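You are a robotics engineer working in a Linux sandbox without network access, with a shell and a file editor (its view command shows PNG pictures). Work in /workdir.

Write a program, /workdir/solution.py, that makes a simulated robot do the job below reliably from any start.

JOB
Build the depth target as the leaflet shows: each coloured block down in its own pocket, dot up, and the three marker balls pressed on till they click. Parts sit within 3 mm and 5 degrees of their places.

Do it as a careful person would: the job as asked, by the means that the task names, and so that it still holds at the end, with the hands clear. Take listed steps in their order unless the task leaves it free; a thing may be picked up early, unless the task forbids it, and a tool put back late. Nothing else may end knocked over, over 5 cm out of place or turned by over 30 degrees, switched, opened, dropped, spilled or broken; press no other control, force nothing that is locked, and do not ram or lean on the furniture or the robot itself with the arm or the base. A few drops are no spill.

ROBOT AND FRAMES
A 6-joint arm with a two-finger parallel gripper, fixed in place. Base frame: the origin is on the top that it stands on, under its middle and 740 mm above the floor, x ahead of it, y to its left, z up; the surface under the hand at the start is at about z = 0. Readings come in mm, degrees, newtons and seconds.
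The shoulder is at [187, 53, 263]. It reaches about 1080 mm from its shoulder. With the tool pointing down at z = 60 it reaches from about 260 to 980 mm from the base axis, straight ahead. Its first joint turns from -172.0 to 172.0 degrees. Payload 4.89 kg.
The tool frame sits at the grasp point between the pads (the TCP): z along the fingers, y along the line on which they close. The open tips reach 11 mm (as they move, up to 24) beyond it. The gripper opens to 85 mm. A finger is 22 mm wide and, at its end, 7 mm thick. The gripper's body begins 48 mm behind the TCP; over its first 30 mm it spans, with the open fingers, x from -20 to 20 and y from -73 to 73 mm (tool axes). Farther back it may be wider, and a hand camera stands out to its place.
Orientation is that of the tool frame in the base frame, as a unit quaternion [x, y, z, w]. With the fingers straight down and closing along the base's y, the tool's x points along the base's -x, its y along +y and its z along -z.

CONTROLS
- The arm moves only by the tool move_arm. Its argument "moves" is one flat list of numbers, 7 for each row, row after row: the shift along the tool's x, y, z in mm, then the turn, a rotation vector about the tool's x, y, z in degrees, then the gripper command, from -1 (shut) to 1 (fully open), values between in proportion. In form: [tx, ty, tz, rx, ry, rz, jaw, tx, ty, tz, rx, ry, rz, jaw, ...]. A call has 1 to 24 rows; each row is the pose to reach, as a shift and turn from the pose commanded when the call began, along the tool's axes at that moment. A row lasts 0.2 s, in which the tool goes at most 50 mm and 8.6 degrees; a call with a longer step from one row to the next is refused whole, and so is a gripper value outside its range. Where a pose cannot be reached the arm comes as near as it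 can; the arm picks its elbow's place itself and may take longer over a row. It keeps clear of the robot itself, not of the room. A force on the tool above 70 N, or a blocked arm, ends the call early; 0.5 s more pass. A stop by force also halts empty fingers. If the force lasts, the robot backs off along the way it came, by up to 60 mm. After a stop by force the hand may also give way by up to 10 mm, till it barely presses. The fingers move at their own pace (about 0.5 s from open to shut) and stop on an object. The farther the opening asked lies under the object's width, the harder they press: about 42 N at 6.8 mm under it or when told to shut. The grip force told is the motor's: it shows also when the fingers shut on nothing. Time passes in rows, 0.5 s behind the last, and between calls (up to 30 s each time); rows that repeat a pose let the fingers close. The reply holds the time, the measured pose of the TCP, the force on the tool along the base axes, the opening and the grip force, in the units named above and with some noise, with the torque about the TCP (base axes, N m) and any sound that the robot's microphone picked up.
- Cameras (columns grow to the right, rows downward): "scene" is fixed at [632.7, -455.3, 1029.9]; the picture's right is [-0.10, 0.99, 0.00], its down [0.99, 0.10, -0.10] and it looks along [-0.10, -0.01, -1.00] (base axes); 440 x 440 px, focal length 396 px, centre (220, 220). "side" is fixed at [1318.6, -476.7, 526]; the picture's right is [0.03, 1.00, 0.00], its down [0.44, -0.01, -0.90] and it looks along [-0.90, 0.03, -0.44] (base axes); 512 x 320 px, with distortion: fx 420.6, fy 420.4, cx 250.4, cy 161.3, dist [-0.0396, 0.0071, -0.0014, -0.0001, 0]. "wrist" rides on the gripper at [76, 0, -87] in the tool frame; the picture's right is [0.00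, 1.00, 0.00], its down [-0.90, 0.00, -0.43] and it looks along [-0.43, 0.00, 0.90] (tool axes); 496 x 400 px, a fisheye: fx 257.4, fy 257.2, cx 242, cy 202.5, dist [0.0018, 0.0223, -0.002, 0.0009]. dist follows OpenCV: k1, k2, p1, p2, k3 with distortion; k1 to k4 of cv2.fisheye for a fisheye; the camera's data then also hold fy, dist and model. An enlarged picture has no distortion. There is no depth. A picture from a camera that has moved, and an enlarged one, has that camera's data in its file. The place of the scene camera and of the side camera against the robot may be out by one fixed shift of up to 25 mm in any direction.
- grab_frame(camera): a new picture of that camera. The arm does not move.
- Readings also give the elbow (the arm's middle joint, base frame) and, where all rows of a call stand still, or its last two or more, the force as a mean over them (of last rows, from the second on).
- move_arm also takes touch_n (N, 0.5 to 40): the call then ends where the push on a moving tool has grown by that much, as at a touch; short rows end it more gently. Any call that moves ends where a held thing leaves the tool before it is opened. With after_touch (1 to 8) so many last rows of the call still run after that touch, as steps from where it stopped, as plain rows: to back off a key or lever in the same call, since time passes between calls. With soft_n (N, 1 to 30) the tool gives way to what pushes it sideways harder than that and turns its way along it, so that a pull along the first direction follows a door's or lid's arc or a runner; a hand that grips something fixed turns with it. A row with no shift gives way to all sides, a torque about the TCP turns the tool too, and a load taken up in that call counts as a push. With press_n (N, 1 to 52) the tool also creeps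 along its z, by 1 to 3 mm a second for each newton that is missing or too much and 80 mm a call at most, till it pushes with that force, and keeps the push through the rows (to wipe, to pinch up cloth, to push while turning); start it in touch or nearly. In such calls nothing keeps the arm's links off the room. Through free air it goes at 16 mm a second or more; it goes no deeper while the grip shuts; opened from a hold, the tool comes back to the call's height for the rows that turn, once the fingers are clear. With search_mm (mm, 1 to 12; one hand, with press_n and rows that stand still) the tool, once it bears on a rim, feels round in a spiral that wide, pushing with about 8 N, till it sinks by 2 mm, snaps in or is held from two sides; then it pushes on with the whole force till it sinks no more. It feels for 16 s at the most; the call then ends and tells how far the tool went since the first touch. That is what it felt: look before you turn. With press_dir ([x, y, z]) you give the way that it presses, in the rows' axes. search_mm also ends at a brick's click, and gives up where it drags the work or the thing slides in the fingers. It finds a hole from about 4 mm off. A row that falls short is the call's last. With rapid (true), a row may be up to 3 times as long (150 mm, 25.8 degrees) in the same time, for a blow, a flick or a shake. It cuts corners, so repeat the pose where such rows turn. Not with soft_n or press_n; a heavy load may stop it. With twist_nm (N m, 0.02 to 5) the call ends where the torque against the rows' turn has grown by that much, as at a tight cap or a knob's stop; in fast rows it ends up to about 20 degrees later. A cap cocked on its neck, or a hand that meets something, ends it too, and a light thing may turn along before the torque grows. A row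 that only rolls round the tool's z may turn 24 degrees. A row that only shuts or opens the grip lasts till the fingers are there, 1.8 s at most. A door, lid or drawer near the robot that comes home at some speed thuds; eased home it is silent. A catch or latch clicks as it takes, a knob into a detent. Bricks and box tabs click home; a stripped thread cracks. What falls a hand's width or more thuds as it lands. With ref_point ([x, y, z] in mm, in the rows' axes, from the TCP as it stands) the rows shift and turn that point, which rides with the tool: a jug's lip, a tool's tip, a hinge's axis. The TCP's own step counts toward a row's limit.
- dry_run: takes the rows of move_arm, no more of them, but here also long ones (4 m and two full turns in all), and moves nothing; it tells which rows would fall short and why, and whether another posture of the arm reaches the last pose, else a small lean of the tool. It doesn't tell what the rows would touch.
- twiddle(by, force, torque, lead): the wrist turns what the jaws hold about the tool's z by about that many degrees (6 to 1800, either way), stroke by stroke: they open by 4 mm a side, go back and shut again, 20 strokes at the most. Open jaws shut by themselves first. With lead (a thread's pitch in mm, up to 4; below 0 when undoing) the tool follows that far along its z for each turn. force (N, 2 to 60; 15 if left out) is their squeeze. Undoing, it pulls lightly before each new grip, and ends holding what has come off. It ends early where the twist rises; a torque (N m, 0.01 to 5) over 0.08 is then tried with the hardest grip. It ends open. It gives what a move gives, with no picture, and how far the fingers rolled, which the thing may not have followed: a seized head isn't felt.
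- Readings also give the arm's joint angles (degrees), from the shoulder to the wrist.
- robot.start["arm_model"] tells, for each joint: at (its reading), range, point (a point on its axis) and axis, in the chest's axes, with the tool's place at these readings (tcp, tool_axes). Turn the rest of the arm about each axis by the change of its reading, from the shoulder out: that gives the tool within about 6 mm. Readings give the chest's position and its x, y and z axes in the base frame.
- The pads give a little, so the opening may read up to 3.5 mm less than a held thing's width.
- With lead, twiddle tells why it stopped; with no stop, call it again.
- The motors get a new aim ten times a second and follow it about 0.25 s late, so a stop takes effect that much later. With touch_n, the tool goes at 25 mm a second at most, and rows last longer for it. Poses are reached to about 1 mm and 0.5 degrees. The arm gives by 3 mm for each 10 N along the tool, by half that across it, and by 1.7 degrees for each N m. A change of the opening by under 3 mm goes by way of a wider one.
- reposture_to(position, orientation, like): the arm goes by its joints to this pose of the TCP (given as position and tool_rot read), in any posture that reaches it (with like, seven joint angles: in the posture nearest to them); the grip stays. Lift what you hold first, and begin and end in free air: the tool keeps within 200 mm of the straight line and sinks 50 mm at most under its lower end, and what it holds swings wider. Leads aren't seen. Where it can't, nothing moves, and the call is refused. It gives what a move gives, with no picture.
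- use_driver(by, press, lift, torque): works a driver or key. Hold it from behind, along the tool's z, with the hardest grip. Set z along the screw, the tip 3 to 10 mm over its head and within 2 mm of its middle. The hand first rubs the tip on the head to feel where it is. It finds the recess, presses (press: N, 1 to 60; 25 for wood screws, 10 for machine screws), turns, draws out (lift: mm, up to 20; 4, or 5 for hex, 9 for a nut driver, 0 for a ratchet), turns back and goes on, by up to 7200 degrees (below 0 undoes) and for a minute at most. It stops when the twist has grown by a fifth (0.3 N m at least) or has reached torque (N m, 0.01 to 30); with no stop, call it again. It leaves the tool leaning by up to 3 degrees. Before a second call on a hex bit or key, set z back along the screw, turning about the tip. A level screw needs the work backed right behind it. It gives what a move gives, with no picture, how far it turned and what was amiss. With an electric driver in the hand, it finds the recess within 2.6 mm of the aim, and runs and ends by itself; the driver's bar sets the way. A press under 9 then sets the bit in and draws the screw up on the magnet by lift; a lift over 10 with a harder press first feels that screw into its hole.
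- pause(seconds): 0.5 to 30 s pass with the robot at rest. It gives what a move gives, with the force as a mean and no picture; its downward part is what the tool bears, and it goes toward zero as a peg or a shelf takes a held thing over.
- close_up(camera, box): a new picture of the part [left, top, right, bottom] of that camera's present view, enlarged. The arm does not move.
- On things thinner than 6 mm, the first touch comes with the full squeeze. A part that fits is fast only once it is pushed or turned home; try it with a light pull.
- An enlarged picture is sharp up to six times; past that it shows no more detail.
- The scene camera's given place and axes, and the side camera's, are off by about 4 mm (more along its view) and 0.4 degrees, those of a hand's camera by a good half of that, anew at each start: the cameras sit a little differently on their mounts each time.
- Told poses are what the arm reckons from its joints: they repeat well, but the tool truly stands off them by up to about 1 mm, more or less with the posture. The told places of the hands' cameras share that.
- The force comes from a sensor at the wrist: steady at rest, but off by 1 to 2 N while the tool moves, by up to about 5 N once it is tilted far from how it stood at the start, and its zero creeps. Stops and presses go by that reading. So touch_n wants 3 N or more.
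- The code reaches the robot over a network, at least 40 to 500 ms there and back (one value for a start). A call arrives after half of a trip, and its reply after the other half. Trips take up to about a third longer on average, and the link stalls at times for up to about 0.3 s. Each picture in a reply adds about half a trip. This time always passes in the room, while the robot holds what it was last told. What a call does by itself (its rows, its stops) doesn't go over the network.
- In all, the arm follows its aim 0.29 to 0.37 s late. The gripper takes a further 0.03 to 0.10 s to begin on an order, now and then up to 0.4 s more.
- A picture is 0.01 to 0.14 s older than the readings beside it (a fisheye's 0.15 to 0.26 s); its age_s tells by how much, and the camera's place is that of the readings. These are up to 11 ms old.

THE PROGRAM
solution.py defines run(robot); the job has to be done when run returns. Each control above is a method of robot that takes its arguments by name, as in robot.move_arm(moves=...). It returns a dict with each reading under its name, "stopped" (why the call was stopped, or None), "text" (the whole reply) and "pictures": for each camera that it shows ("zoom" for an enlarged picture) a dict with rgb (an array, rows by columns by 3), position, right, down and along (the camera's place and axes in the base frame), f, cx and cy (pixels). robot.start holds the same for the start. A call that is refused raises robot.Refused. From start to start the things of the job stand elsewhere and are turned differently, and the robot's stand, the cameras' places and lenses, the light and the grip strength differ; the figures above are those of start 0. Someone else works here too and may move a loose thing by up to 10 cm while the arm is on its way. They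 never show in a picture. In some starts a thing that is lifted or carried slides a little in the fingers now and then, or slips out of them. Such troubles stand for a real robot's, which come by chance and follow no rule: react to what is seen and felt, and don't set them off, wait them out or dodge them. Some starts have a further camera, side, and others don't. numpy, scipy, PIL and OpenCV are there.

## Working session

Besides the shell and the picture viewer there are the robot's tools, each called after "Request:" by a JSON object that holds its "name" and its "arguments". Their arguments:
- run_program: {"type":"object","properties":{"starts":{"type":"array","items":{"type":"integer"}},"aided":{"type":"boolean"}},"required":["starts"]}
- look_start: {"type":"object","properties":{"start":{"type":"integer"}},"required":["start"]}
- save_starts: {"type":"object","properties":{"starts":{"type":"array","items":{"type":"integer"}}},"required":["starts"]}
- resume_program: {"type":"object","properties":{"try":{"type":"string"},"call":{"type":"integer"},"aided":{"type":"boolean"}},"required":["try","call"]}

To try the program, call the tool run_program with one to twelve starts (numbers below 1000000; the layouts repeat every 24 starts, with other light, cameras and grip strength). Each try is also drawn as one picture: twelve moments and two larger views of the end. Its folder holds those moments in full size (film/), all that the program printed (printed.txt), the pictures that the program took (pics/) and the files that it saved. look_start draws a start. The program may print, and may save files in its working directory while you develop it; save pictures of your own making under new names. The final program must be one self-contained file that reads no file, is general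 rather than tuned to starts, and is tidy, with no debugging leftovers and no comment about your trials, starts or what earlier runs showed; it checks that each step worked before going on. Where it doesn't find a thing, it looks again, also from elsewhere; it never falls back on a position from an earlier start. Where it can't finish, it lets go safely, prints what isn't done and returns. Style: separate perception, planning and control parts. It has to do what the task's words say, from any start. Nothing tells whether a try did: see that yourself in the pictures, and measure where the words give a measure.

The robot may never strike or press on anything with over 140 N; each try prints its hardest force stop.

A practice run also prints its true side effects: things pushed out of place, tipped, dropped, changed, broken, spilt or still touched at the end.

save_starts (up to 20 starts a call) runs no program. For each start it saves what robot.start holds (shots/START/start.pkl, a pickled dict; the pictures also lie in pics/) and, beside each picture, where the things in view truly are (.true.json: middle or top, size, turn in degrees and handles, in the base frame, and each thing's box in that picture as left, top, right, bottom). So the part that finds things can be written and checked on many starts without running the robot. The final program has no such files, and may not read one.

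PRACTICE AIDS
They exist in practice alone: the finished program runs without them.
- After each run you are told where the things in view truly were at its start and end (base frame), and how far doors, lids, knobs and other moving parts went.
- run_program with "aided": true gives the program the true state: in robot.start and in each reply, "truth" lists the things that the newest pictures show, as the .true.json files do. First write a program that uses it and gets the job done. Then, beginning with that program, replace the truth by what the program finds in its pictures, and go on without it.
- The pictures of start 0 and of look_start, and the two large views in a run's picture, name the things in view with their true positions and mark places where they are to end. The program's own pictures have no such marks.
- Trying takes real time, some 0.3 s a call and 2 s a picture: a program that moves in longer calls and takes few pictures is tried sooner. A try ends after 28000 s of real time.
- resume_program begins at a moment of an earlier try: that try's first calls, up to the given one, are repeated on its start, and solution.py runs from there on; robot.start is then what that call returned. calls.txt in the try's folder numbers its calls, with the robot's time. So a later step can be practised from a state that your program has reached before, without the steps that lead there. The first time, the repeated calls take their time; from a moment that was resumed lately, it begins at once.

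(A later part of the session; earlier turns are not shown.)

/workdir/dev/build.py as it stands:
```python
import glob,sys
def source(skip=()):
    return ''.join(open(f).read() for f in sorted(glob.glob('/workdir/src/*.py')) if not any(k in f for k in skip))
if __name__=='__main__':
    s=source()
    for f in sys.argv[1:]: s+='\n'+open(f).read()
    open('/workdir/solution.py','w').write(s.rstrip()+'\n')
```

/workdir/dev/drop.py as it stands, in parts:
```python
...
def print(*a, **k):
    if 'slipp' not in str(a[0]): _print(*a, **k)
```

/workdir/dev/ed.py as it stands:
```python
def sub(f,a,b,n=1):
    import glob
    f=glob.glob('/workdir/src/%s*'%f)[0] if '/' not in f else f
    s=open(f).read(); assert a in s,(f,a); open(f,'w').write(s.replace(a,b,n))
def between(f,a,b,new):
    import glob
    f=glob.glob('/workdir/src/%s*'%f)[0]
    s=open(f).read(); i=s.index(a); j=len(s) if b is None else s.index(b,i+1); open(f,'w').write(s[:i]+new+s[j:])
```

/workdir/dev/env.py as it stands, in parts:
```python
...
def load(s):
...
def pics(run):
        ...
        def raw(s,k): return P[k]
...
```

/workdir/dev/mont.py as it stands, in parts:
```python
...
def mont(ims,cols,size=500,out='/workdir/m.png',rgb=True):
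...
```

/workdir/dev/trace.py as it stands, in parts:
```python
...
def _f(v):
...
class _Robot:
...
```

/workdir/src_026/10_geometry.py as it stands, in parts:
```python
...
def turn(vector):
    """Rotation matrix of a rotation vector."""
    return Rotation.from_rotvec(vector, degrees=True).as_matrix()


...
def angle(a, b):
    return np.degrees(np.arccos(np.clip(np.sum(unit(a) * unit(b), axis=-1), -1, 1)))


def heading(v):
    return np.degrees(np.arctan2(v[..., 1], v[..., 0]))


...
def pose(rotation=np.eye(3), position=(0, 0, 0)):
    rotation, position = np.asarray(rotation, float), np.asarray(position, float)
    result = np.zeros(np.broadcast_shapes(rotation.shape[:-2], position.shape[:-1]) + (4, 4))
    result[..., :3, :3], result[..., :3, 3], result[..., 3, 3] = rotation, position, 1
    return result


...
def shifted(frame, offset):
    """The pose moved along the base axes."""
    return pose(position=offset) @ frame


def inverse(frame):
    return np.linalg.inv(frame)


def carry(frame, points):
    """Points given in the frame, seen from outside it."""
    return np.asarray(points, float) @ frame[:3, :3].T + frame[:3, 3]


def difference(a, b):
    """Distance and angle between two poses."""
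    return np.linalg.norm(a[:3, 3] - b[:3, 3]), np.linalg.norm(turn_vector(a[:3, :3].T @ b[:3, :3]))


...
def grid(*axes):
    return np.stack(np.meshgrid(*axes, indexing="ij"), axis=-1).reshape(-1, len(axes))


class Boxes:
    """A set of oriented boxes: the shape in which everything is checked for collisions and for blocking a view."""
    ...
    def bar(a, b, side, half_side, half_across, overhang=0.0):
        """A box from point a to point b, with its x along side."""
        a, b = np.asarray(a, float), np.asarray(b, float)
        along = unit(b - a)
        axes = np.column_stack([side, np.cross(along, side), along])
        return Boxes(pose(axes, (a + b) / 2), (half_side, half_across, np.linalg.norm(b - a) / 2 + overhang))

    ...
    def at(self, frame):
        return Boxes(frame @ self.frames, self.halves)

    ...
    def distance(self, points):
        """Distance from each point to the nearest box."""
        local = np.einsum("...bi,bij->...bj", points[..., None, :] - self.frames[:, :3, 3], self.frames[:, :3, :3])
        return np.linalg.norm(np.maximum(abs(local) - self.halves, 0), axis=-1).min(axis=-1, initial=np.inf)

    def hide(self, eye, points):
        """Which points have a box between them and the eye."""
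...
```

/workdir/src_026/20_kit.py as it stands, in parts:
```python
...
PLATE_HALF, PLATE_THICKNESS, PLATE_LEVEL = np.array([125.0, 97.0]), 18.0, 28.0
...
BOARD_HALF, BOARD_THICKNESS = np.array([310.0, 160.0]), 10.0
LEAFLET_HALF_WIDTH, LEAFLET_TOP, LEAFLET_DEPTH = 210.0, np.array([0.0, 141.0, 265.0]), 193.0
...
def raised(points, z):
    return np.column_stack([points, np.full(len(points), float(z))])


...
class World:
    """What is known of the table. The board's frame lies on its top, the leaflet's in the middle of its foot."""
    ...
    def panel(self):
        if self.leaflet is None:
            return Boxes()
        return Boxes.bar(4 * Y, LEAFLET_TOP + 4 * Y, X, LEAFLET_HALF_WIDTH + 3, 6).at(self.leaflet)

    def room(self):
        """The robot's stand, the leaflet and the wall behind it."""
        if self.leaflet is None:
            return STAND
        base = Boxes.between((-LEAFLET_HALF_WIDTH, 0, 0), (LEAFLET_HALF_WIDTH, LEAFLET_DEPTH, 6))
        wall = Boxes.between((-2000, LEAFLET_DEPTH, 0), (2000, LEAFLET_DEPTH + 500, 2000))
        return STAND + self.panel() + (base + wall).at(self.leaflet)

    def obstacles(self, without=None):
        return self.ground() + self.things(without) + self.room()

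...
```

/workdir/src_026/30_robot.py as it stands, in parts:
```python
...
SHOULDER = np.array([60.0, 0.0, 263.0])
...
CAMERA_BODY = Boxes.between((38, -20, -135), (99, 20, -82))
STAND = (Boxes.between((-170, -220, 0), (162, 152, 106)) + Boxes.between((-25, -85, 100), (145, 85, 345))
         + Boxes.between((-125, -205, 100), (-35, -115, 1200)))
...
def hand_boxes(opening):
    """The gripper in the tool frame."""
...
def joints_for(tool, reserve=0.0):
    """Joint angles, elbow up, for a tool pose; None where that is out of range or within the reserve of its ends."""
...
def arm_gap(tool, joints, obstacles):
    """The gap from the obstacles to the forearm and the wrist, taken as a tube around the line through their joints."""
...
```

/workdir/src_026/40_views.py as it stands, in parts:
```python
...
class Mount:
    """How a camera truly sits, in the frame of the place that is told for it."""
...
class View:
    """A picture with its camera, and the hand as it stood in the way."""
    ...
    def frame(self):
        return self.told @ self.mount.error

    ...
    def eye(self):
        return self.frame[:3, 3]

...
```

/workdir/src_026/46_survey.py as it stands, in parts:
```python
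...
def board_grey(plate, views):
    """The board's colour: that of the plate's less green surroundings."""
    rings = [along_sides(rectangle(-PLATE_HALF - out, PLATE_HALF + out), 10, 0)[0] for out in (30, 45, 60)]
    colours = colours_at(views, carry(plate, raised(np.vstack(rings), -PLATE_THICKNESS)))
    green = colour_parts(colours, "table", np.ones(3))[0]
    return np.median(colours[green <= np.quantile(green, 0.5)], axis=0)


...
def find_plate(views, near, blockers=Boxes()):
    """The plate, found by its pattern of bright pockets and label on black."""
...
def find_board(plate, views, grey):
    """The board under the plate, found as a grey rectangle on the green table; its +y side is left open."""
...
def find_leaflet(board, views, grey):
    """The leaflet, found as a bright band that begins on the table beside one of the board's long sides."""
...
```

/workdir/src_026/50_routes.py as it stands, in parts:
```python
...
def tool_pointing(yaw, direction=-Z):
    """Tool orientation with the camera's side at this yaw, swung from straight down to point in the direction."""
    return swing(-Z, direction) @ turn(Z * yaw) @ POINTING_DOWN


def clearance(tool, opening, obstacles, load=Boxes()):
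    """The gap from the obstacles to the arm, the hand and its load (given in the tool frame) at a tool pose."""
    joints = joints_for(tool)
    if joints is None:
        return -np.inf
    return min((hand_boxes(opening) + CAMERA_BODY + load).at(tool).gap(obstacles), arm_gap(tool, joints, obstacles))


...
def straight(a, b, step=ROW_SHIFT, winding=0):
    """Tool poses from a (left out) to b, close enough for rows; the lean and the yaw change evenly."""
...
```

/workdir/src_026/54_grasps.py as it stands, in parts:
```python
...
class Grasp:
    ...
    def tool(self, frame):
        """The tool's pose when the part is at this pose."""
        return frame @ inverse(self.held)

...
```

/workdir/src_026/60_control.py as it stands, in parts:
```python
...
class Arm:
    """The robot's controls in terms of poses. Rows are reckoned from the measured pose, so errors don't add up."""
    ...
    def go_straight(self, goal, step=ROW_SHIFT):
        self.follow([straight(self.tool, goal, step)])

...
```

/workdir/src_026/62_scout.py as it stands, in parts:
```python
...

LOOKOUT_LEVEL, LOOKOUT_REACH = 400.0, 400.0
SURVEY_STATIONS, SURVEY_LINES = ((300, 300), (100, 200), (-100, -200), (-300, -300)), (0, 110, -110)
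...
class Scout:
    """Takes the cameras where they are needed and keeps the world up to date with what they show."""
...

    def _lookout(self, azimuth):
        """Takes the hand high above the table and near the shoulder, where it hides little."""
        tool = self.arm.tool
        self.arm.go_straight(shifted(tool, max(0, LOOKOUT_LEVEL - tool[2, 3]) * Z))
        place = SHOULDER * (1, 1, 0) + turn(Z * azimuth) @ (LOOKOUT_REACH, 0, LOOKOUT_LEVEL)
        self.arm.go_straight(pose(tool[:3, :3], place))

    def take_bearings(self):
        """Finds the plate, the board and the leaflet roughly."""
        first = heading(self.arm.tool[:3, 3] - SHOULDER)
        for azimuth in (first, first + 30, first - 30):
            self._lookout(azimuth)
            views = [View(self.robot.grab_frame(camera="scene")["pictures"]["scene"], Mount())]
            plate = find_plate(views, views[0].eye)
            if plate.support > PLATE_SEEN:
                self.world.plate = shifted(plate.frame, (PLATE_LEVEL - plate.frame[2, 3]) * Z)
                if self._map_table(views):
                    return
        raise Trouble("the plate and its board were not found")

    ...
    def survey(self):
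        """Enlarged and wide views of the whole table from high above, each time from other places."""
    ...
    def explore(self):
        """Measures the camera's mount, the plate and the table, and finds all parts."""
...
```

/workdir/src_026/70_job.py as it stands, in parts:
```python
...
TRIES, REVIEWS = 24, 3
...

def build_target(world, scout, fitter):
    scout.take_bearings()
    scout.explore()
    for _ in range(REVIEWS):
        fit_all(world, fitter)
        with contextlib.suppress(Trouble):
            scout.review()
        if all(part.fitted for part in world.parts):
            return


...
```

```bash
cd /workdir; cat > dev/t_start.py <<'E'
exec(open('dev/env.py').read())
runs={}
for d in sorted(glob.glob('runs/0[12]*_start*/pics.pkl')):
    s=int(d.split('start')[1].split('/')[0]); runs[s%24]=d[5:-9]
out={}
for s in list(range(24))+[104,128,152,176,200]:
    st=pickle.load(open('shots/%d/start.pkl'%s,'rb')); tool=pose(Rotation.from_quat(st['tool_rot']).as_matrix(),st['position'])
    if s%24 not in out:
        P=pics(runs[s%24]); e=P.raw(min(45,len(P)-1)); out[s%24]=(e['plate'],e['board'],e['leaflet'],e['table'])
    W=World(*out[s%24]); room=W.room(); wall=Boxes(room.frames[-1:],room.halves[-1:])
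    az=heading(tool[:3,3]-SHOULDER); o=''
    def gap(t): 
        j=joints_for(t); return (np.nan,np.nan) if j is None else (arm_gap(t,j,wall),(hand_boxes(85)+CAMERA_BODY).at(t).gap(wall,400))
    for a in (0,30,-30):
        t=pose(tool[:3,:3],SHOULDER*(1,1,0)+turn(Z*(az+a))@(400,0,400)); o+=' | %4.0f %4.0f'%gap(t)
    print(s,np.round(tool[:3,3]),'az %.0f'%az,'plate az %.0f'%heading(W.plate[:3,3]-SHOULDER),'start %4.0f %4.0f'%gap(tool),o,'shoulder-wall %.0f'%wall.distance(SHOULDER))
pickle.dump(out,open('dev/layouts.pkl','wb'))
E
python dev/t_start.py; grep -n "LEAFLET_" src/20_kit.py | head -3; sed -n 1,8p runs/015_start32/log.txt | cut -c1-200
```

```text
0 [ 363. -379.  366.] az -51 plate az -58 start  322  386  |  341  396 |  458  400 |  218  204 shoulder-wall 528
1 [ 550. -322.  259.] az -33 plate az -7 start   87   97  |  204  198 |  322  395 |   65   59 shoulder-wall 491
2 [ 331. -277.  356.] az -46 plate az -43 start  208  278  |  207  278 |  279  400 |   87   78 shoulder-wall 363
3 [602. -24. 298.] az -3 plate az -8 start  294  387  |  306  386 |  377  400 |  186  186 shoulder-wall 461
4 [ 187. -463.  318.] az -75 plate az -39 start   48   51  |   97   90 |  218  291 |  -43  -58 shoulder-wall 371
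5 [560.  98. 362.] az 11 plate az -7 start  393  400  |  378  400 |  369  400 |  244  279 shoulder-wall 476
6 [557. -98. 323.] az -11 plate az -57 start  555  400  |  534  400 |  478  400 |  452  400 shoulder-wall 615
7 [ 634. -102.  283.] az -10 plate az -12 start  293  369  |  335  395 |  460  400 |  211  204 shoulder-wall 527
8 [ 609. -139.  273.] az -14 plate az 18 start  -42   22  |    8   57 |  146  264 |  -70 -127 shoulder-wall 218
9 [ 612. -194.  284.] az -19 plate az -61 start  591  400  |  579  400 |  521  400 |  440  400 shoulder-wall 642
10 [574.  96. 303.] az 11 plate az -12 start  396  400  |  384  400 |  390  400 |  252  281 shoulder-wall 493
11 [ 116. -461.  297.] az -83 plate az -43 start   72   59  |  113  100 |  238  289 |   -9  -23 shoulder-wall 434
12 [ 383. -364.  310.] az -48 plate az -52 start  319  389  |  335  396 |  439  400 |  215  202 shoulder-wall 513
13 [ 484. -402.  303.] az -43 plate az -12 start   90   84  |  214  208 |  343  392 |  103   97 shoulder-wall 554
14 [609. -66. 327.] az -7 plate az -16 start  327  400  |  349  400 |  443  400 |  230  224 shoulder-wall 520
15 [ 613. -112.  316.] az -11 plate az -11 start  284  349  |  333  383 |  472  400 |  205  199 shoulder-wall 542
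16 [ 390. -196.  295.] az -31 plate az -52 start  405  400  |  407  400 |  385  400 |  271  303 shoulder-wall 496
17 [ 183. -406.  348.] az -73 plate az -37 start  -25  -16  |  -12   -6 |  116  198 |  -70 -168 shoulder-wall 242
18 [ 395. -444.  351.] az -53 plate az -12 start   42   36  |  167  161 |  305  323 |   91   85 shoulder-wall 559
19 [ 540. -345.  298.] az -36 plate az -11 start  144  145  |  264  257 |  385  400 |  133  127 shoulder-wall 568
20 [ 511. -214.  322.] az -25 plate az -12 start  259  283  |  313  326 |  439  400 |  175  169 shoulder-wall 575
21 [464. 191. 294.] az 25 plate az -19 start  518  400  |  514  400 |  457  400 |  400  400 shoulder-wall 585
22 [465.  99. 309.] az 14 plate az -40 start  303  400  |  285  400 |  240  400 |  342  400 shoulder-wall 405
23 [ 455. -206.  311.] az -28 plate az -6 start  211  221  |  239  243 |  361  400 |   99   93 shoulder-wall 510
104 [301. 443. 274.] az 61 plate az 18 start  177  400  |   74  400 |   41  400 |  128  362 shoulder-wall 218
128 [ 429. -202.  338.] az -29 plate az 18 start  -60  -48  |  -47  -38 |   77  164 |  -70 -193 shoulder-wall 218
152 [416. 119. 282.] az 18 plate az 18 start  153  273  |  153  282 |   96  400 |   20   76 shoulder-wall 218
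176 [276. 420. 282.] az 63 plate az 18 start  150  400  |   72  400 |   40  400 |  125  370 shoulder-wall 218
200 [387. 396. 289.] az 50 plate az 18 start  176  400  |   92  400 |   50  400 |  149  295 shoulder-wall 218
14:LEAFLET_HALF_WIDTH, LEAFLET_TOP, LEAFLET_DEPTH = 210.0, np.array([0.0, 141.0, 265.0]), 193.0
245:        return Boxes.bar(4 * Y, LEAFLET_TOP + 4 * Y, X, LEAFLET_HALF_WIDTH + 3, 6).at(self.leaflet)
251:        base = Boxes.between((-LEAFLET_HALF_WIDTH, 0, 0), (LEAFLET_HALF_WIDTH, LEAFLET_DEPTH, 6))
take_bearings 
  . #1 t2 rows4  [408.4, 266.7, 400.3] F [0.2, 0.7, -0.2] w 85.1 0.1  
  . #2 t3 rows2  [378.7, 242.9, 399.9] F [-0.2, -0.1, 0.0] w 85.1 0.0  
  find_plate (v0) [ 742.2  580.9 1333.6] -> Fit(0.98 [572.2 162.6 16.8 yaw-179.9 lean0.1]) 0.5s
  _map_table (v0)
    find_board [572.2 162.6 28.0 yaw-179.9 lean0.1] (v0) [156.7 161.2 170.6] -> [575.2 207.6 10.0 yaw0.5 lean0.0] 0.4s
    find_leaflet [575.2 207.6 10.0 yaw0.5 lean0.0] (v0) [156.7 161.2 170.6] -> [523.4 -38.9 0.0 yaw178.2 lean0.0] 0.2s
    => True
```

```bash
cd /workdir; python - <<'E'
exec(open('dev/env.py').read())
st=pickle.load(open('shots/128/start.pkl','rb')); print({k:v for k,v in st.items() if k not in('pictures','arm_model','text')}); print(st['text'][:900])
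mont([st['pictures'][k]['rgb'] for k in ('scene','side','wrist')]+[cv2.cvtColor(cv2.imread('runs/026_start128/film/11_5s.png'),cv2.COLOR_BGR2RGB)],2,800)
E
cat > dev/probe.py <<'E'

def run(robot):
    print(robot.start['position'], robot.start['elbow'])
    r = robot.pause(seconds=1); print(r['text'])
    for k in range(12):
        r = robot.move_arm(moves=[0, 0, -5, 0, 0, 0, 1]); print(r['position'], r['elbow'], r['stopped'], [a for a in r if 'lean' in a])
        if r['stopped'] or any('lean' in a for a in r): break
E
python dev/build.py dev/probe.py
```

```text
{'stopped': None, 'time_s': 0.0, 'position': [428.6, -202.5, 338.4], 'tool_rot': [0.0, 1.0, 0.0, 0.0], 'contact_force': [0.0, 0.0, 0.0], 'torque': [0.0, 0.0, 0.0], 'grip_width': 85.2, 'grip_force': 0.1, 'joint angles': [-47.4, -10.9, 0.0, 115.7, 104.7, 90.0, -47.4], 'elbow': [11.1, 64.0, 679.8], 'chest position': [-0.1, 0.1, 262.8], 'chest axes': [[1.0, 0.0, 0.0], [0.0, 1.0, 0.0], [0.0, 0.0, 1.0]]}
time_s: 0.0
position: [428.6, -202.5, 338.4]
tool_rot: [0.0, 1.0, 0.0, 0.0]
contact_force: [0.0, 0.0, 0.0]
torque: [0.0, 0.0, 0.0]
grip_width: 85.2
grip_force: 0.1
joint angles: [-47.4, -10.9, 0.0, 115.7, 104.7, 90.0, -47.4]
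elbow: [11.1, 64.0, 679.8]
chest position: [-0.1, 0.1, 262.8]
chest axes: [[1.0, 0.0, 0.0], [0.0, 1.0, 0.0], [0.0, 0.0, 1.0]]
```

View /workdir/m.png

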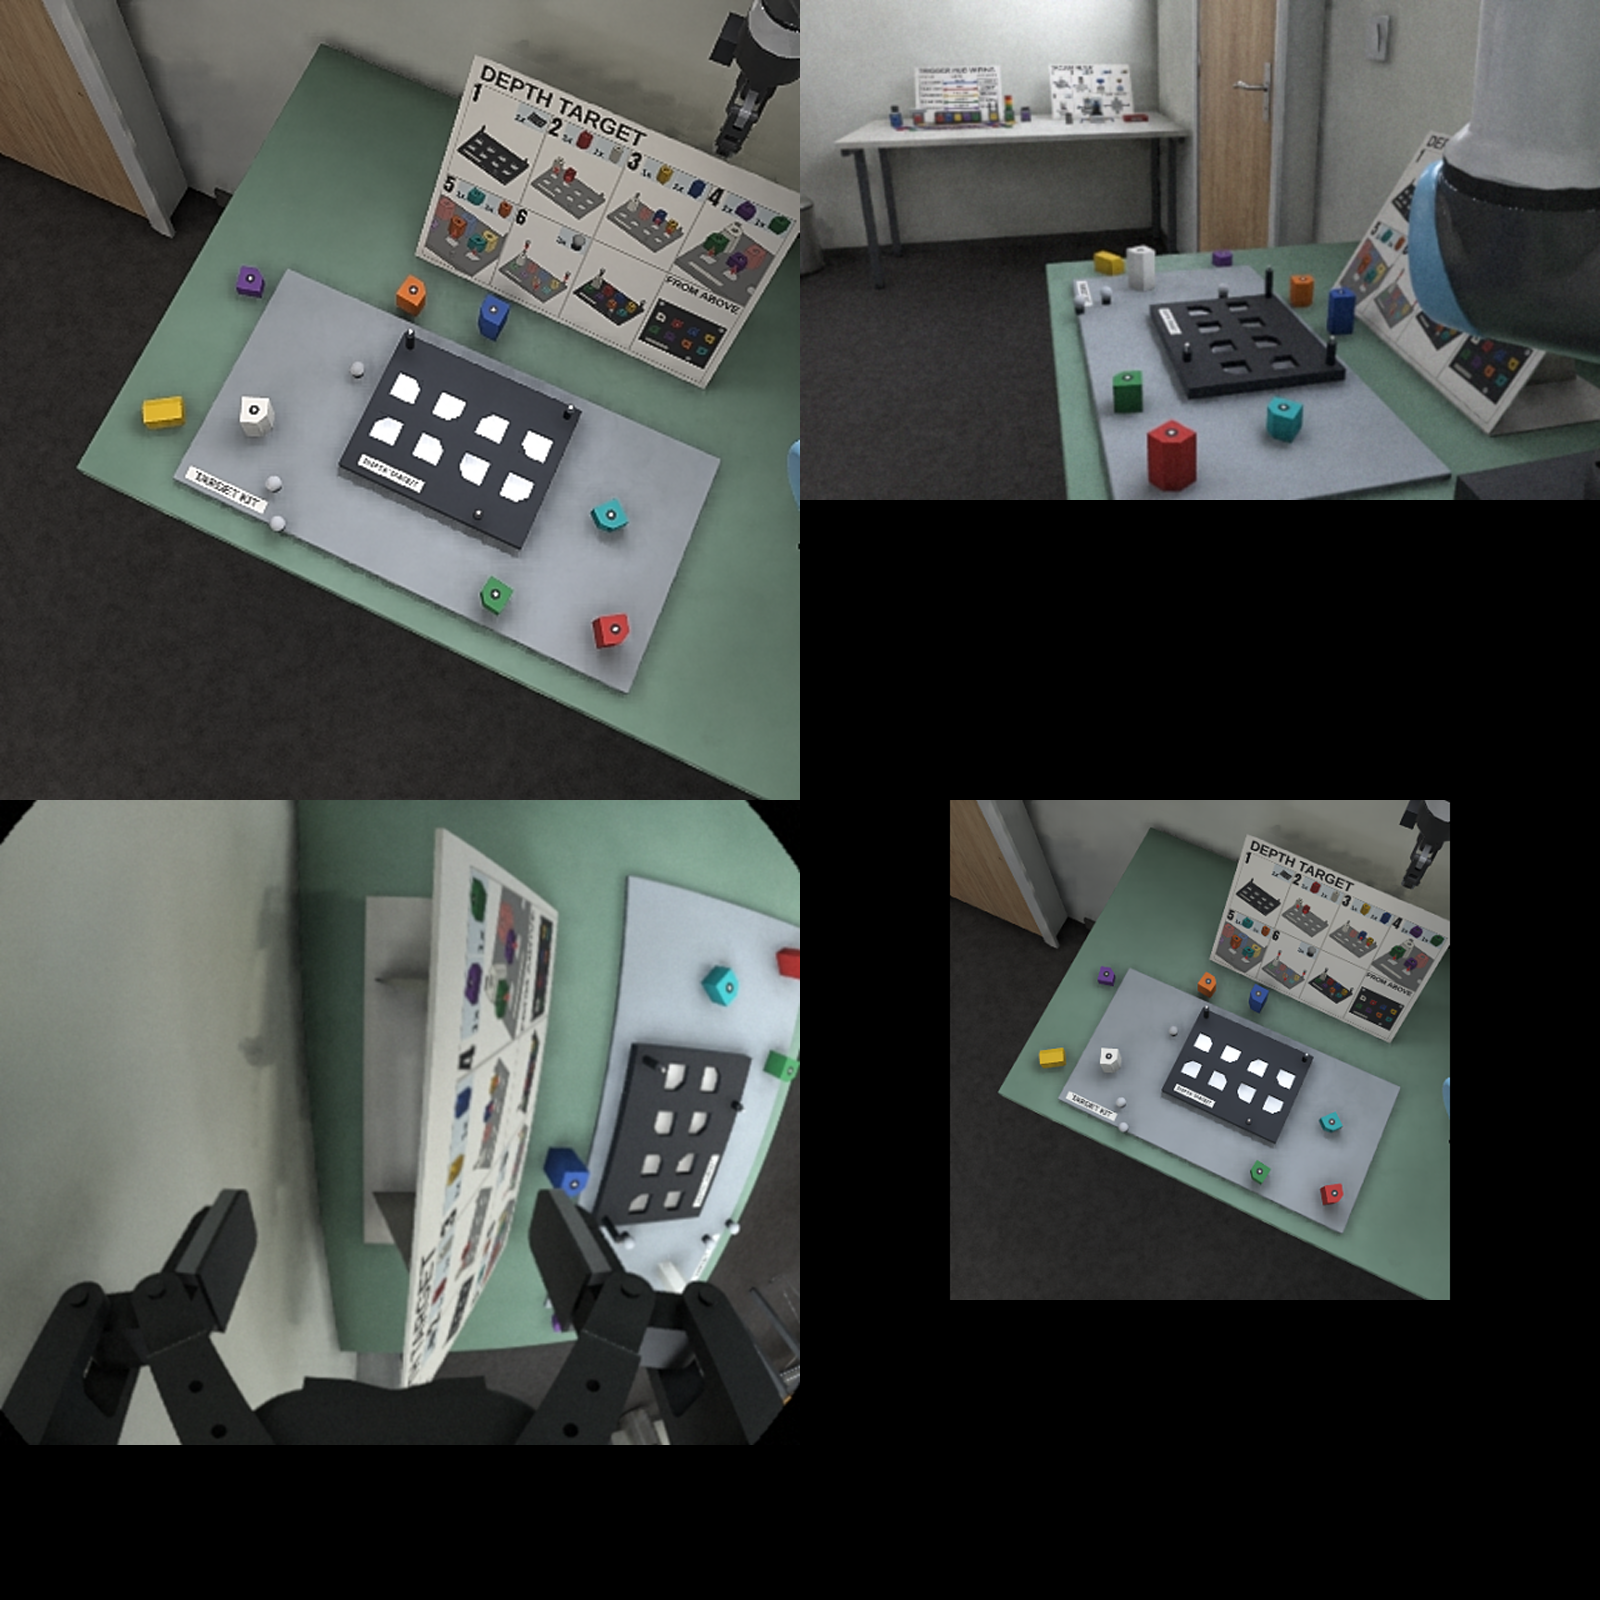

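Request:
{"name": "run_program", "arguments": {"starts": [128]}}

```text
start 128: the program ran to its end; ended at 13 s after 12 calls; force stops 0; side effects: none; picture: runs/028_start128/film.png
truly, at the start (base frame, mm): target plate middle [570.0, 165.0, 45.0], turned -180.0 degrees; white block middle [810.0, 255.0, 43.0], turned 112.0 degrees; red block middle [310.0, 309.0, 37.0], turned 123.0 degrees; blue block middle [600.0, 3.0, 30.0], turned -4.0 degrees; yellow block middle [929.0, 293.0, 16.0], turned 130.0 degrees; green block middle [452.0, 329.0, 28.0], turned -8.0 degrees; purple block middle [912.0, 85.0, 12.0], turned -166.0 degrees; orange block middle [707.0, 15.0, 21.0], turned 172.0 degrees; teal block middle [363.0, 180.0, 25.0], turned 49.0 degrees; marker ball middle [756.0, 319.0, 24.0], turned 5.0 degrees; marker ball middle [728.0, 139.0, 24.0], turned -125.0 degrees; marker ball middle [729.0, 362.0, 24.0], turned -52.0 degrees; leaflet middle [520.0, -136.0, 133.0], turned 178.0 degrees
truly, at the end (base frame, mm): target plate middle [570.0, 165.0, 45.0], turned -180.0 degrees; white block middle [810.0, 255.0, 43.0], turned 112.0 degrees; red block middle [310.0, 309.0, 37.0], turned 123.0 degrees; blue block middle [600.0, 3.0, 30.0], turned -4.0 degrees; yellow block middle [929.0, 293.0, 16.0], turned 130.0 degrees; green block middle [452.0, 329.0, 28.0], turned -8.0 degrees; purple block middle [912.0, 85.0, 12.0], turned -166.0 degrees; orange block middle [707.0, 15.0, 21.0], turned 172.0 degrees; teal block middle [363.0, 180.0, 25.0], turned 49.0 degrees; marker ball middle [756.0, 319.0, 24.0], turned 5.0 degrees; marker ball middle [728.0, 139.0, 24.0], turned -125.0 degrees; marker ball middle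 [729.0, 362.0, 24.0], turned -52.0 degrees; leaflet middle [520.0, -136.0, 133.0], turned 178.0 degrees
[428.6, -202.5, 338.4] [11.1, 64.0, 679.8]
time_s: 1.6
position: [428.6, -202.5, 338.4]
tool_rot: [0.0, 1.0, 0.0, 0.0]
contact_force: [-0.1, -0.2, -0.1]
mean force: [0.08, 0.0, -0.04]
torque: [0.03, -0.01, 0.0]
grip_width: 85.2
grip_force: 0.1
joint angles: [-47.4, -10.9, 0.0, 115.7, 104.7, 90.0, -47.4]
elbow: [11.1, 64.0, 679.8]
chest position: [-0.1, 0.1, 262.8]
chest axes: [[1.0, 0.0, 0.0], [0.0, 1.0, 0.0], [0.0, 0.0, 1.0]]
[428.6, -202.6, 343.7] [9.9, 65.0, 679.9] None []
[428.6, -202.3, 348.8] [9.1, 66.1, 680.0] None []
[428.6, -202.3, 353.4] [7.9, 67.0, 680.0] None []
[428.7, -202.5, 358.3] [7.1, 67.9, 679.0] None []
[428.4, -202.4, 364.0] [5.9, 68.1, 678.8] None []
[428.7, -202.6, 368.8] [6.0, 68.9, 679.0] None []
[428.3, -202.3, 373.5] [5.0, 70.1, 679.0] None []
[428.6, -202.3, 378.9] [5.0, 71.1, 679.0] None []
[428.6, -202.6, 383.2] [3.8, 71.1, 678.0] None []
[428.5, -202.4, 388.3] [3.8, 71.1, 678.0] None []
[427.5, -201.5, 390.8] [3.9, 72.1, 677.9] None ['the forearm leant on something, up to 45 N']
```

```bash
cd /workdir; cat > dev/probe.py <<'E'

def run(robot):
    world = World(); arm = Arm(robot, world)
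    arm.go_straight(pose(arm.tool[:3, :3], (480, 250, arm.tool[2, 3])))
    arm.go_straight(pose(tool_pointing(-90), (480, 250, 380)))
    for lean_, z in ((60, 450), (68, 520)):
        d = np.array([0, -np.sin(np.radians(lean_)), -np.cos(np.radians(lean_))])
        goal = pose(tool_pointing(-90, d), (520, 230, z)); print(joints_for(goal))
        arm.go_straight(goal)
        robot.grab_frame(camera='wrist')
    arm.go_straight(pose(tool_pointing(-90), (480, 250, 380)))
    arm.go_straight(pose(tool_pointing(90), (480, 250, 380)))
    goal = pose(tool_pointing(90, d), (520, 230, 520)); print(joints_for(goal))
    arm.go_straight(goal)
    robot.grab_frame(camera='wrist')
E
python dev/build.py dev/probe.py
```

```text
(no output)
```

Request:
{"name": "run_program", "arguments": {"starts": [128]}}

```text
start 128: the program ran to its end; ended at 25 s after 10 calls; force stops 0; side effects: none; picture: runs/029_start128/film.png
truly, at the start (base frame, mm): target plate middle [570.0, 165.0, 45.0], turned -180.0 degrees; white block middle [810.0, 255.0, 43.0], turned 112.0 degrees; red block middle [310.0, 309.0, 37.0], turned 123.0 degrees; blue block middle [600.0, 3.0, 30.0], turned -4.0 degrees; yellow block middle [929.0, 293.0, 16.0], turned 130.0 degrees; green block middle [452.0, 329.0, 28.0], turned -8.0 degrees; purple block middle [912.0, 85.0, 12.0], turned -166.0 degrees; orange block middle [707.0, 15.0, 21.0], turned 172.0 degrees; teal block middle [363.0, 180.0, 25.0], turned 49.0 degrees; marker ball middle [756.0, 319.0, 24.0], turned 5.0 degrees; marker ball middle [728.0, 139.0, 24.0], turned -125.0 degrees; marker ball middle [729.0, 362.0, 24.0], turned -52.0 degrees; leaflet middle [520.0, -136.0, 133.0], turned 178.0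 degrees
truly, at the end (base frame, mm): target plate middle [570.0, 165.0, 45.0], turned -180.0 degrees; white block middle [810.0, 255.0, 43.0], turned 112.0 degrees; red block middle [310.0, 309.0, 37.0], turned 123.0 degrees; blue block middle [600.0, 3.0, 30.0], turned -4.0 degrees; yellow block middle [929.0, 293.0, 16.0], turned 130.0 degrees; green block middle [452.0, 329.0, 28.0], turned -8.0 degrees; purple block middle [912.0, 85.0, 12.0], turned -166.0 degrees; orange block middle [707.0, 15.0, 21.0], turned 172.0 degrees; teal block middle [363.0, 180.0, 25.0], turned 49.0 degrees; marker ball middle [756.0, 319.0, 24.0], turned 5.0 degrees; marker ball middle [728.0, 139.0, 24.0], turned -125.0 degrees; marker ball middle [729.0, 362.0, 24.0], turned -52.0 degrees
[ 31.54169938  21.5920229   71.33721675  50.75050238 137.56799147
 -39.16607067]
[ 32.68676224  25.52491447  57.99984594  30.32614058 141.29271648
 -30.27665581]
[ 32.68676224  25.52491447  57.99984594  30.32614058 141.29271648
 149.72334419]
```

```bash
cd /workdir; ls runs/029_start128/pics; python - <<'E'
exec(open('dev/env.py').read())
fs=[f for f in sorted(glob.glob('runs/029_start128/pics/*wrist.png')) if '000_' not in f]
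mont([cv2.cvtColor(cv2.imread(f),cv2.COLOR_BGR2RGB) for f in fs],3,660)
E
```

```text
000_scene.json
000_scene.png
000_side.json
000_side.png
000_wrist.json
000_wrist.png
005_wrist.json
005_wrist.png
008_wrist.json
008_wrist.png
013_wrist.json
013_wrist.png
```

View /workdir/m.png

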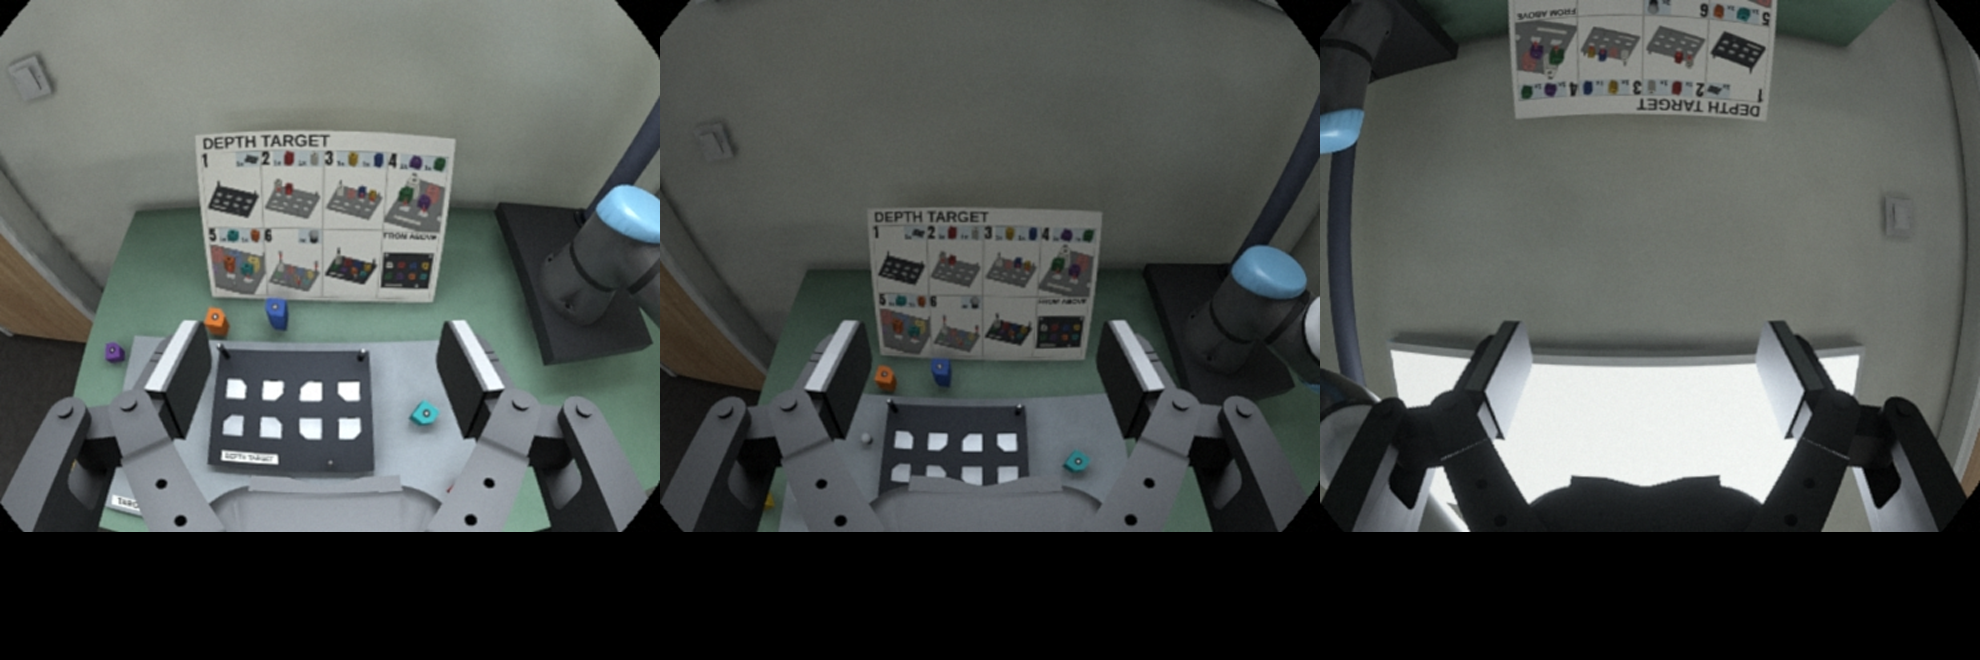

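Request:
{"name": "save_starts", "arguments": {"starts": [224,248,272,296,233,257,281,305,220,244,268,227,251,275,218,242,266,234,258,229]}}

```text
shots/224: start.pkl, pics/000_scene.true.json, pics/000_wrist.true.json, pics/000_side.true.json
shots/248: start.pkl, pics/000_scene.true.json, pics/000_wrist.true.json, pics/000_side.true.json
shots/272: start.pkl, pics/000_scene.true.json, pics/000_wrist.true.json, pics/000_side.true.json
shots/296: start.pkl, pics/000_scene.true.json, pics/000_wrist.true.json, pics/000_side.true.json
shots/233: start.pkl, pics/000_scene.true.json, pics/000_wrist.true.json, pics/000_side.true.json
shots/257: start.pkl, pics/000_scene.true.json, pics/000_wrist.true.json, pics/000_side.true.json
shots/281: start.pkl, pics/000_scene.true.json, pics/000_wrist.true.json, pics/000_side.true.json
shots/305: start.pkl, pics/000_scene.true.json, pics/000_wrist.true.json, pics/000_side.true.json
shots/220: start.pkl, pics/000_scene.true.json, pics/000_wrist.true.json, pics/000_side.true.json
shots/244: start.pkl, pics/000_scene.true.json, pics/000_wrist.true.json, pics/000_side.true.json
shots/268: start.pkl, pics/000_scene.true.json, pics/000_wrist.true.json, pics/000_side.true.json
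shots/227: start.pkl, pics/000_scene.true.json, pics/000_wrist.true.json, pics/000_side.true.json
shots/251: start.pkl, pics/000_scene.true.json, pics/000_wrist.true.json, pics/000_side.true.json
shots/275: start.pkl, pics/000_scene.true.json, pics/000_wrist.true.json, pics/000_side.true.json
shots/218: start.pkl, pics/000_scene.true.json, pics/000_wrist.true.json, pics/000_side.true.json
shots/242: start.pkl, pics/000_scene.true.json, pics/000_wrist.true.json, pics/000_side.true.json
shots/266: start.pkl, pics/000_scene.true.json, pics/000_wrist.true.json, pics/000_side.true.json
shots/234: start.pkl, pics/000_scene.true.json, pics/000_wrist.true.json, pics/000_side.true.json
shots/258: start.pkl, pics/000_scene.true.json, pics/000_wrist.true.json, pics/000_side.true.json
shots/229: start.pkl, pics/000_scene.true.json, pics/000_wrist.true.json, pics/000_side.true.json
```

Request:
{"name": "save_starts", "arguments": {"starts": [312,313,315,317,318,319,321,322,324,326,327,328,331,332,333,334,335,320,329,344]}}

```text
shots/312: start.pkl, pics/000_scene.true.json, pics/000_wrist.true.json, pics/000_side.true.json
shots/313: start.pkl, pics/000_scene.true.json, pics/000_wrist.true.json, pics/000_side.true.json
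shots/315: start.pkl, pics/000_scene.true.json, pics/000_wrist.true.json, pics/000_side.true.json
shots/317: start.pkl, pics/000_scene.true.json, pics/000_wrist.true.json, pics/000_side.true.json
shots/318: start.pkl, pics/000_scene.true.json, pics/000_wrist.true.json, pics/000_side.true.json
shots/319: start.pkl, pics/000_scene.true.json, pics/000_wrist.true.json, pics/000_side.true.json
shots/321: start.pkl, pics/000_scene.true.json, pics/000_wrist.true.json, pics/000_side.true.json
shots/322: start.pkl, pics/000_scene.true.json, pics/000_wrist.true.json, pics/000_side.true.json
shots/324: start.pkl, pics/000_scene.true.json, pics/000_wrist.true.json, pics/000_side.true.json
shots/326: start.pkl, pics/000_scene.true.json, pics/000_wrist.true.json, pics/000_side.true.json
shots/327: start.pkl, pics/000_scene.true.json, pics/000_wrist.true.json, pics/000_side.true.json
shots/328: start.pkl, pics/000_scene.true.json, pics/000_wrist.true.json, pics/000_side.true.json
shots/331: start.pkl, pics/000_scene.true.json, pics/000_wrist.true.json, pics/000_side.true.json
shots/332: start.pkl, pics/000_scene.true.json, pics/000_wrist.true.json, pics/000_side.true.json
shots/333: start.pkl, pics/000_scene.true.json, pics/000_wrist.true.json, pics/000_side.true.json
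shots/334: start.pkl, pics/000_scene.true.json, pics/000_wrist.true.json, pics/000_side.true.json
shots/335: start.pkl, pics/000_scene.true.json, pics/000_wrist.true.json, pics/000_side.true.json
shots/320: start.pkl, pics/000_scene.true.json, pics/000_wrist.true.json, pics/000_side.true.json
shots/329: start.pkl, pics/000_scene.true.json, pics/000_wrist.true.json, pics/000_side.true.json
shots/344: start.pkl, pics/000_scene.true.json, pics/000_wrist.true.json, pics/000_side.true.json
```

```bash
cd /workdir; cat > dev/t_start2.py <<'E'
exec(open('dev/env.py').read())
import os
L=pickle.load(open('dev/layouts.pkl','rb')); rows=[]
for s in sorted(map(int,os.listdir('shots'))):
    st=pickle.load(open('shots/%d/start.pkl'%s,'rb')); tool=pose(Rotation.from_quat(st['tool_rot']).as_matrix(),st['position'])
    W=World(*L[s%24]); room=W.room(); wall=Boxes(room.frames[-1:],room.halves[-1:])
    c=st['pictures']['scene']; eye,al=np.array(c['position']),np.array(c['along']); aim=eye-al*eye[2]/al[2]
    mid=heading(aim-SHOULDER); az=heading(tool[:3,3]-SHOULDER)
    gap=lambda t,o: min(arm_gap(t,joints_for(t),o),(hand_boxes(85)+CAMERA_BODY).at(t).gap(o,400))
    look=lambda a,z:pose(tool[:3,:3],SHOULDER*(1,1,0)+turn(Z*a)@(400,0,z))
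    up=shifted(tool,max(0,310-tool[2,3])*Z); path=[up]+straight(up,look(mid,up[2,3]),10)
    g=[gap(t,wall) for t in path]; gl=[gap(t,W.panel()) for t in [tool]+path]
    rows.append((s,*carry(inverse(W.board),aim)[:2],mid-heading(W.board[:3,3]-SHOULDER),az-mid,tool[2,3],np.linalg.norm((tool[:3,3]-SHOULDER)[:2]),g[0],min(g)-g[0],gl[0],min(gl),gap(look(mid,400),wall),gap(look(mid-25,400),wall),gap(look(mid+25,400),wall),min(gap(look(mid+a,400),STAND) for a in(-25,0,25)),angle(tool[:3,2],-Z),heading(tool[:3,0])))
R=np.array(rows); names='start aimx aimy mid-boardaz az-mid z r wall0 walldrop leaf0 leafmin look look-25 look+25 stand lean yaw'.split()
for n,c in zip(names,R.T): print(n,np.round(np.percentile(c,[0,5,50,95,100])))
print(len(R)); print(np.round(R[(R[:,7]<20)|(R[:,10]<30)][:,[0,4,5,6,7,8,9,10,11,12]]))
E
python dev/t_start2.py
```

```text
start [  0.   3. 233. 333. 344.]
aimx [-128.  -66.   12.   90.   97.]
aimy [-100.  -74.   -8.   72.  149.]
mid-boardaz [-13.  -7.   0.   6.   8.]
az-mid [-56. -44.   0.  42.  43.]
z [257. 259. 308. 364. 368.]
r [375. 392. 504. 593. 608.]
wall0 [-76. -18. 219. 400. 400.]
walldrop [-136.  -93.    0.    0.    0.]
leaf0 [ -6.  59. 323. 400. 400.]
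leafmin [ -6.  59. 265. 388. 400.]
look [112. 144. 284. 400. 400.]
look-25 [  3.  34. 184. 297. 317.]
look+25 [ 95. 101. 397. 400. 400.]
stand [-8. -1. 45. 66. 68.]
lean [0. 0. 0. 0. 0.]
yaw [-180. -180.  180.  180.  180.]
69
[[  8. -30. 273. 566. -42.   0.  -6.  -6. 147.  30.]
 [ 17. -36. 348. 425. -25.   0.  69.  69. 146.  32.]
 [128. -44. 338. 421. -60.   0.  59.  59. 142.  26.]
 [233. -35. 366. 460. -76.   0.  99.  87. 112.   3.]
 [317. -56. 354. 480.  12.   0. 189. 169. 327. 222.]
 [324. -48. 358. 562.  -7.   0.  85.  79. 343. 242.]]
```

```bash
cd /workdir; cat > dev/t_start3.py <<'E'
exec(open('dev/env.py').read())
import os
L=pickle.load(open('dev/layouts.pkl','rb')); rows=[]
def arm(tool):
    j=joints_for(tool); base,sh,el,be=np.radians(j[:4]); o,sd=np.array([np.cos(base),np.sin(base),0]),np.array([-np.sin(base),np.cos(base),0])
    last=tool[:3,3]-242*tool[:3,2]; mid=last-100*o; first=mid-127*sd; top=SHOULDER+7*sd+425*(np.sin(sh)*o+np.cos(sh)*Z)
    return Boxes.bar(top,first,sd,42,42,42)+Boxes.bar(first,mid,o,40,40,45)+Boxes.bar(mid,last,sd,40,40,50)+Boxes.bar(last+55*Z,last-60*Z,o,38,38)+(hand_boxes(85)+CAMERA_BODY).at(tool)+Boxes.bar(SHOULDER+138*sd,top+131*sd,sd,55,55,55)
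for s in sorted(map(int,os.listdir('shots'))):
    st=pickle.load(open('shots/%d/start.pkl'%s,'rb')); tool=pose(Rotation.from_quat(st['tool_rot']).as_matrix(),st['position'])
    W=World(*L[s%24]); c=st['pictures']['scene']; eye,al=np.array(c['position']),np.array(c['along']); aim=eye-al*eye[2]/al[2]
    mid=heading(aim-SHOULDER); az=heading(tool[:3,3]-SHOULDER); u=np.linspace(-1,1,9)
    pl=carry(W.plate,raised(grid(u,u)*PLATE_HALF,0)); bo=carry(W.board,raised(grid(u,u)*BOARD_HALF,0)); g=grid(u,u); le=carry(W.leaflet,np.outer(g[:,0]*210,X)+np.outer((g[:,1]+1)/2,LEAFLET_TOP))
    r=[s]
    for a in (az,mid,mid+20,mid-20):
        B=arm(pose(tool[:3,:3],SHOULDER*(1,1,0)+turn(Z*a)@(400,0,400))); r+=[100*B.hide(eye,p).mean() for p in (pl,bo,le)]
    r+=[100*arm(tool).hide(eye,p).mean() for p in (pl,bo,le)]
    rows.append(r)
R=np.array(rows)
for i,n in enumerate(('old','mid','+20','-20','start')): print(n,*[np.round(np.percentile(R[:,1+3*i+k],[50,75,90,100])) for k in range(3)])
print(np.round(R[R[:,4]>10]).astype(int))
E
python dev/t_start3.py
```

```text
old [0. 0. 0. 0.] [ 0.  0.  0. 12.] [ 0.  0.  0. 12.]
mid [ 0.  0.  0. 59.] [ 0.  0.  5. 38.] [ 0.  1. 17. 36.]
+20 [ 0.  0.  0. 38.] [ 0.  1. 10. 37.] [ 0.  0.  0. 16.]
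-20 [0. 0. 0. 0.] [0. 0. 0. 2.] [ 0.  4.  9. 30.]
start [ 0.  0.  0. 41.] [ 0.  6. 10. 28.] [ 0.  0.  9. 27.]
[[328   0   0   0  59  38  17   0  21   0   0   0  27   0   0   6]]
```

```bash
cd /workdir; cat >> dev/t_start3.py <<'E'
best=[]
for r in R:
    st=pickle.load(open('shots/%d/start.pkl'%r[0],'rb')); c=st['pictures']['scene']; eye,al=np.array(c['position']),np.array(c['along']); aim=eye-al*eye[2]/al[2]; mid=heading(aim-SHOULDER)
    k=np.argmax([angle(SHOULDER*(1,1,0)+turn(Z*(mid+a))@(400,0,400+242)-eye,al) for a in (0,20,-20)]); best.append([k,*r[4+3*k:7+3*k]])
best=np.array(best); print('best',np.bincount(best[:,0].astype(int)),*[np.round(np.percentile(best[:,1+k],[50,75,90,100])) for k in range(3)])
print([int(s) for s in R[np.argsort(-best[:,2]-best[:,3])[:6],0]])
bad=0
for r in R:
    s=int(r[0]); st=pickle.load(open('shots/%d/start.pkl'%s,'rb')); W=World(*L[s%24]); views=[View(st['pictures']['scene'],Mount())]
    p=find_plate(views,views[0].eye); f=shifted(p.frame,(PLATE_LEVEL-p.frame[2,3])*Z); grey=board_grey(f,views); b=find_board(f,views,grey); le=None if b is None else find_leaflet(b,views,grey)
    d=[None if x is None else (round(difference(x,y)[0]),round(min(difference(x,y)[1],180-difference(x,y)[1]) if y is W.board else difference(x,y)[1])) for x,y in ((f,W.plate),(b,W.board),(le,W.leaflet))]
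    if p.support<0.7 or any(x is None or x[0]>30 or x[1]>4 for x in d): print(s,'%.2f'%p.support,d,np.round(r[13:16]))
E
python dev/t_start3.py | tail -n +7
```

```text
best [ 0  4 65] [0. 0. 0. 0.] [0. 0. 0. 0.] [ 0.  4.  9. 30.]
[22, 328, 224, 200, 152, 128]
227 0.97 [(27, 0), (31, 0), (33, 0)] [ 0.  4. 12.]
242 0.97 [(16, 0), (14, 0), (35, 1)] [ 4.  6. 27.]
318 0.68 [(17, 0), (20, 0), (21, 0)] [41. 28.  0.]
```

```bash
cd /workdir; python - <<'E'
exec(open('dev/ed.py').read())
sub('62','LOOKOUT_LEVEL, LOOKOUT_REACH = 400.0, 400.0','CROSSING_LEVEL, LOOKOUT_LEVEL, LOOKOUT_REACH = LEAFLET_TOP[2] + 45, 400.0, 400.0')
between('62','    def _lookout','            views = [View(self.robot.grab_frame(camera="scene")','''    def _lookout(self, azimuth):
        """Takes the hand high above the table and near the shoulder, where it hides little. As it may be close to a
        wall, it rises no more than the leaflet demands before it has gone across."""
        tool = self.arm.tool
        level, place = max(tool[2, 3], CROSSING_LEVEL), SHOULDER + turn(Z * azimuth) @ (LOOKOUT_REACH * X)
        for position in ((*tool[:2, 3], level), (*place[:2], level), (*place[:2], LOOKOUT_LEVEL)):
            with contextlib.suppress(Trouble):
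                self.arm.go_straight(pose(tool[:3, :3], position), 25)

    def take_bearings(self):
        """Finds the plate, the board and the leaflet roughly. The scene camera is aimed at the middle of the work."""
        camera = View(self.robot.start["pictures"]["scene"], Mount()).frame
        middle = heading(camera[:3, 3] - camera[:3, 2] * camera[2, 3] / camera[2, 2] - SHOULDER)
        for azimuth in (middle, middle + 20, middle - 20):
            self._lookout(azimuth)
''')
between('70','def build_target','    for _ in range(REVIEWS)','''def build_target(world, scout, fitter):
    scout.take_bearings()
    try:
        scout.explore()
    except Trouble as trouble:
        print(f"Looking round again: {trouble}.")
        scout.explore()
''')
E
cat > dev/probe.py <<'E'

def run(robot):
    robot = _Robot(robot)
    world = World(); arm = Arm(robot, world); scout = Scout(robot, arm, world)
    scout.take_bearings()
    print(_f(world.plate), _f(world.board), _f(world.leaflet), robot.n, 'gap %.0f' % clearance(arm.tool, 85, world.obstacles()))
    scout.survey()
    print([l for l in open('log.txt') if 'lean' in l and 'yaw' not in l or 'stopped' in l or 'TROUBLE' in l][:2])
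E
python dev/build.py dev/trace.py dev/probe.py; awk 'length>120' src/*.py
```

```text
(no output)
```

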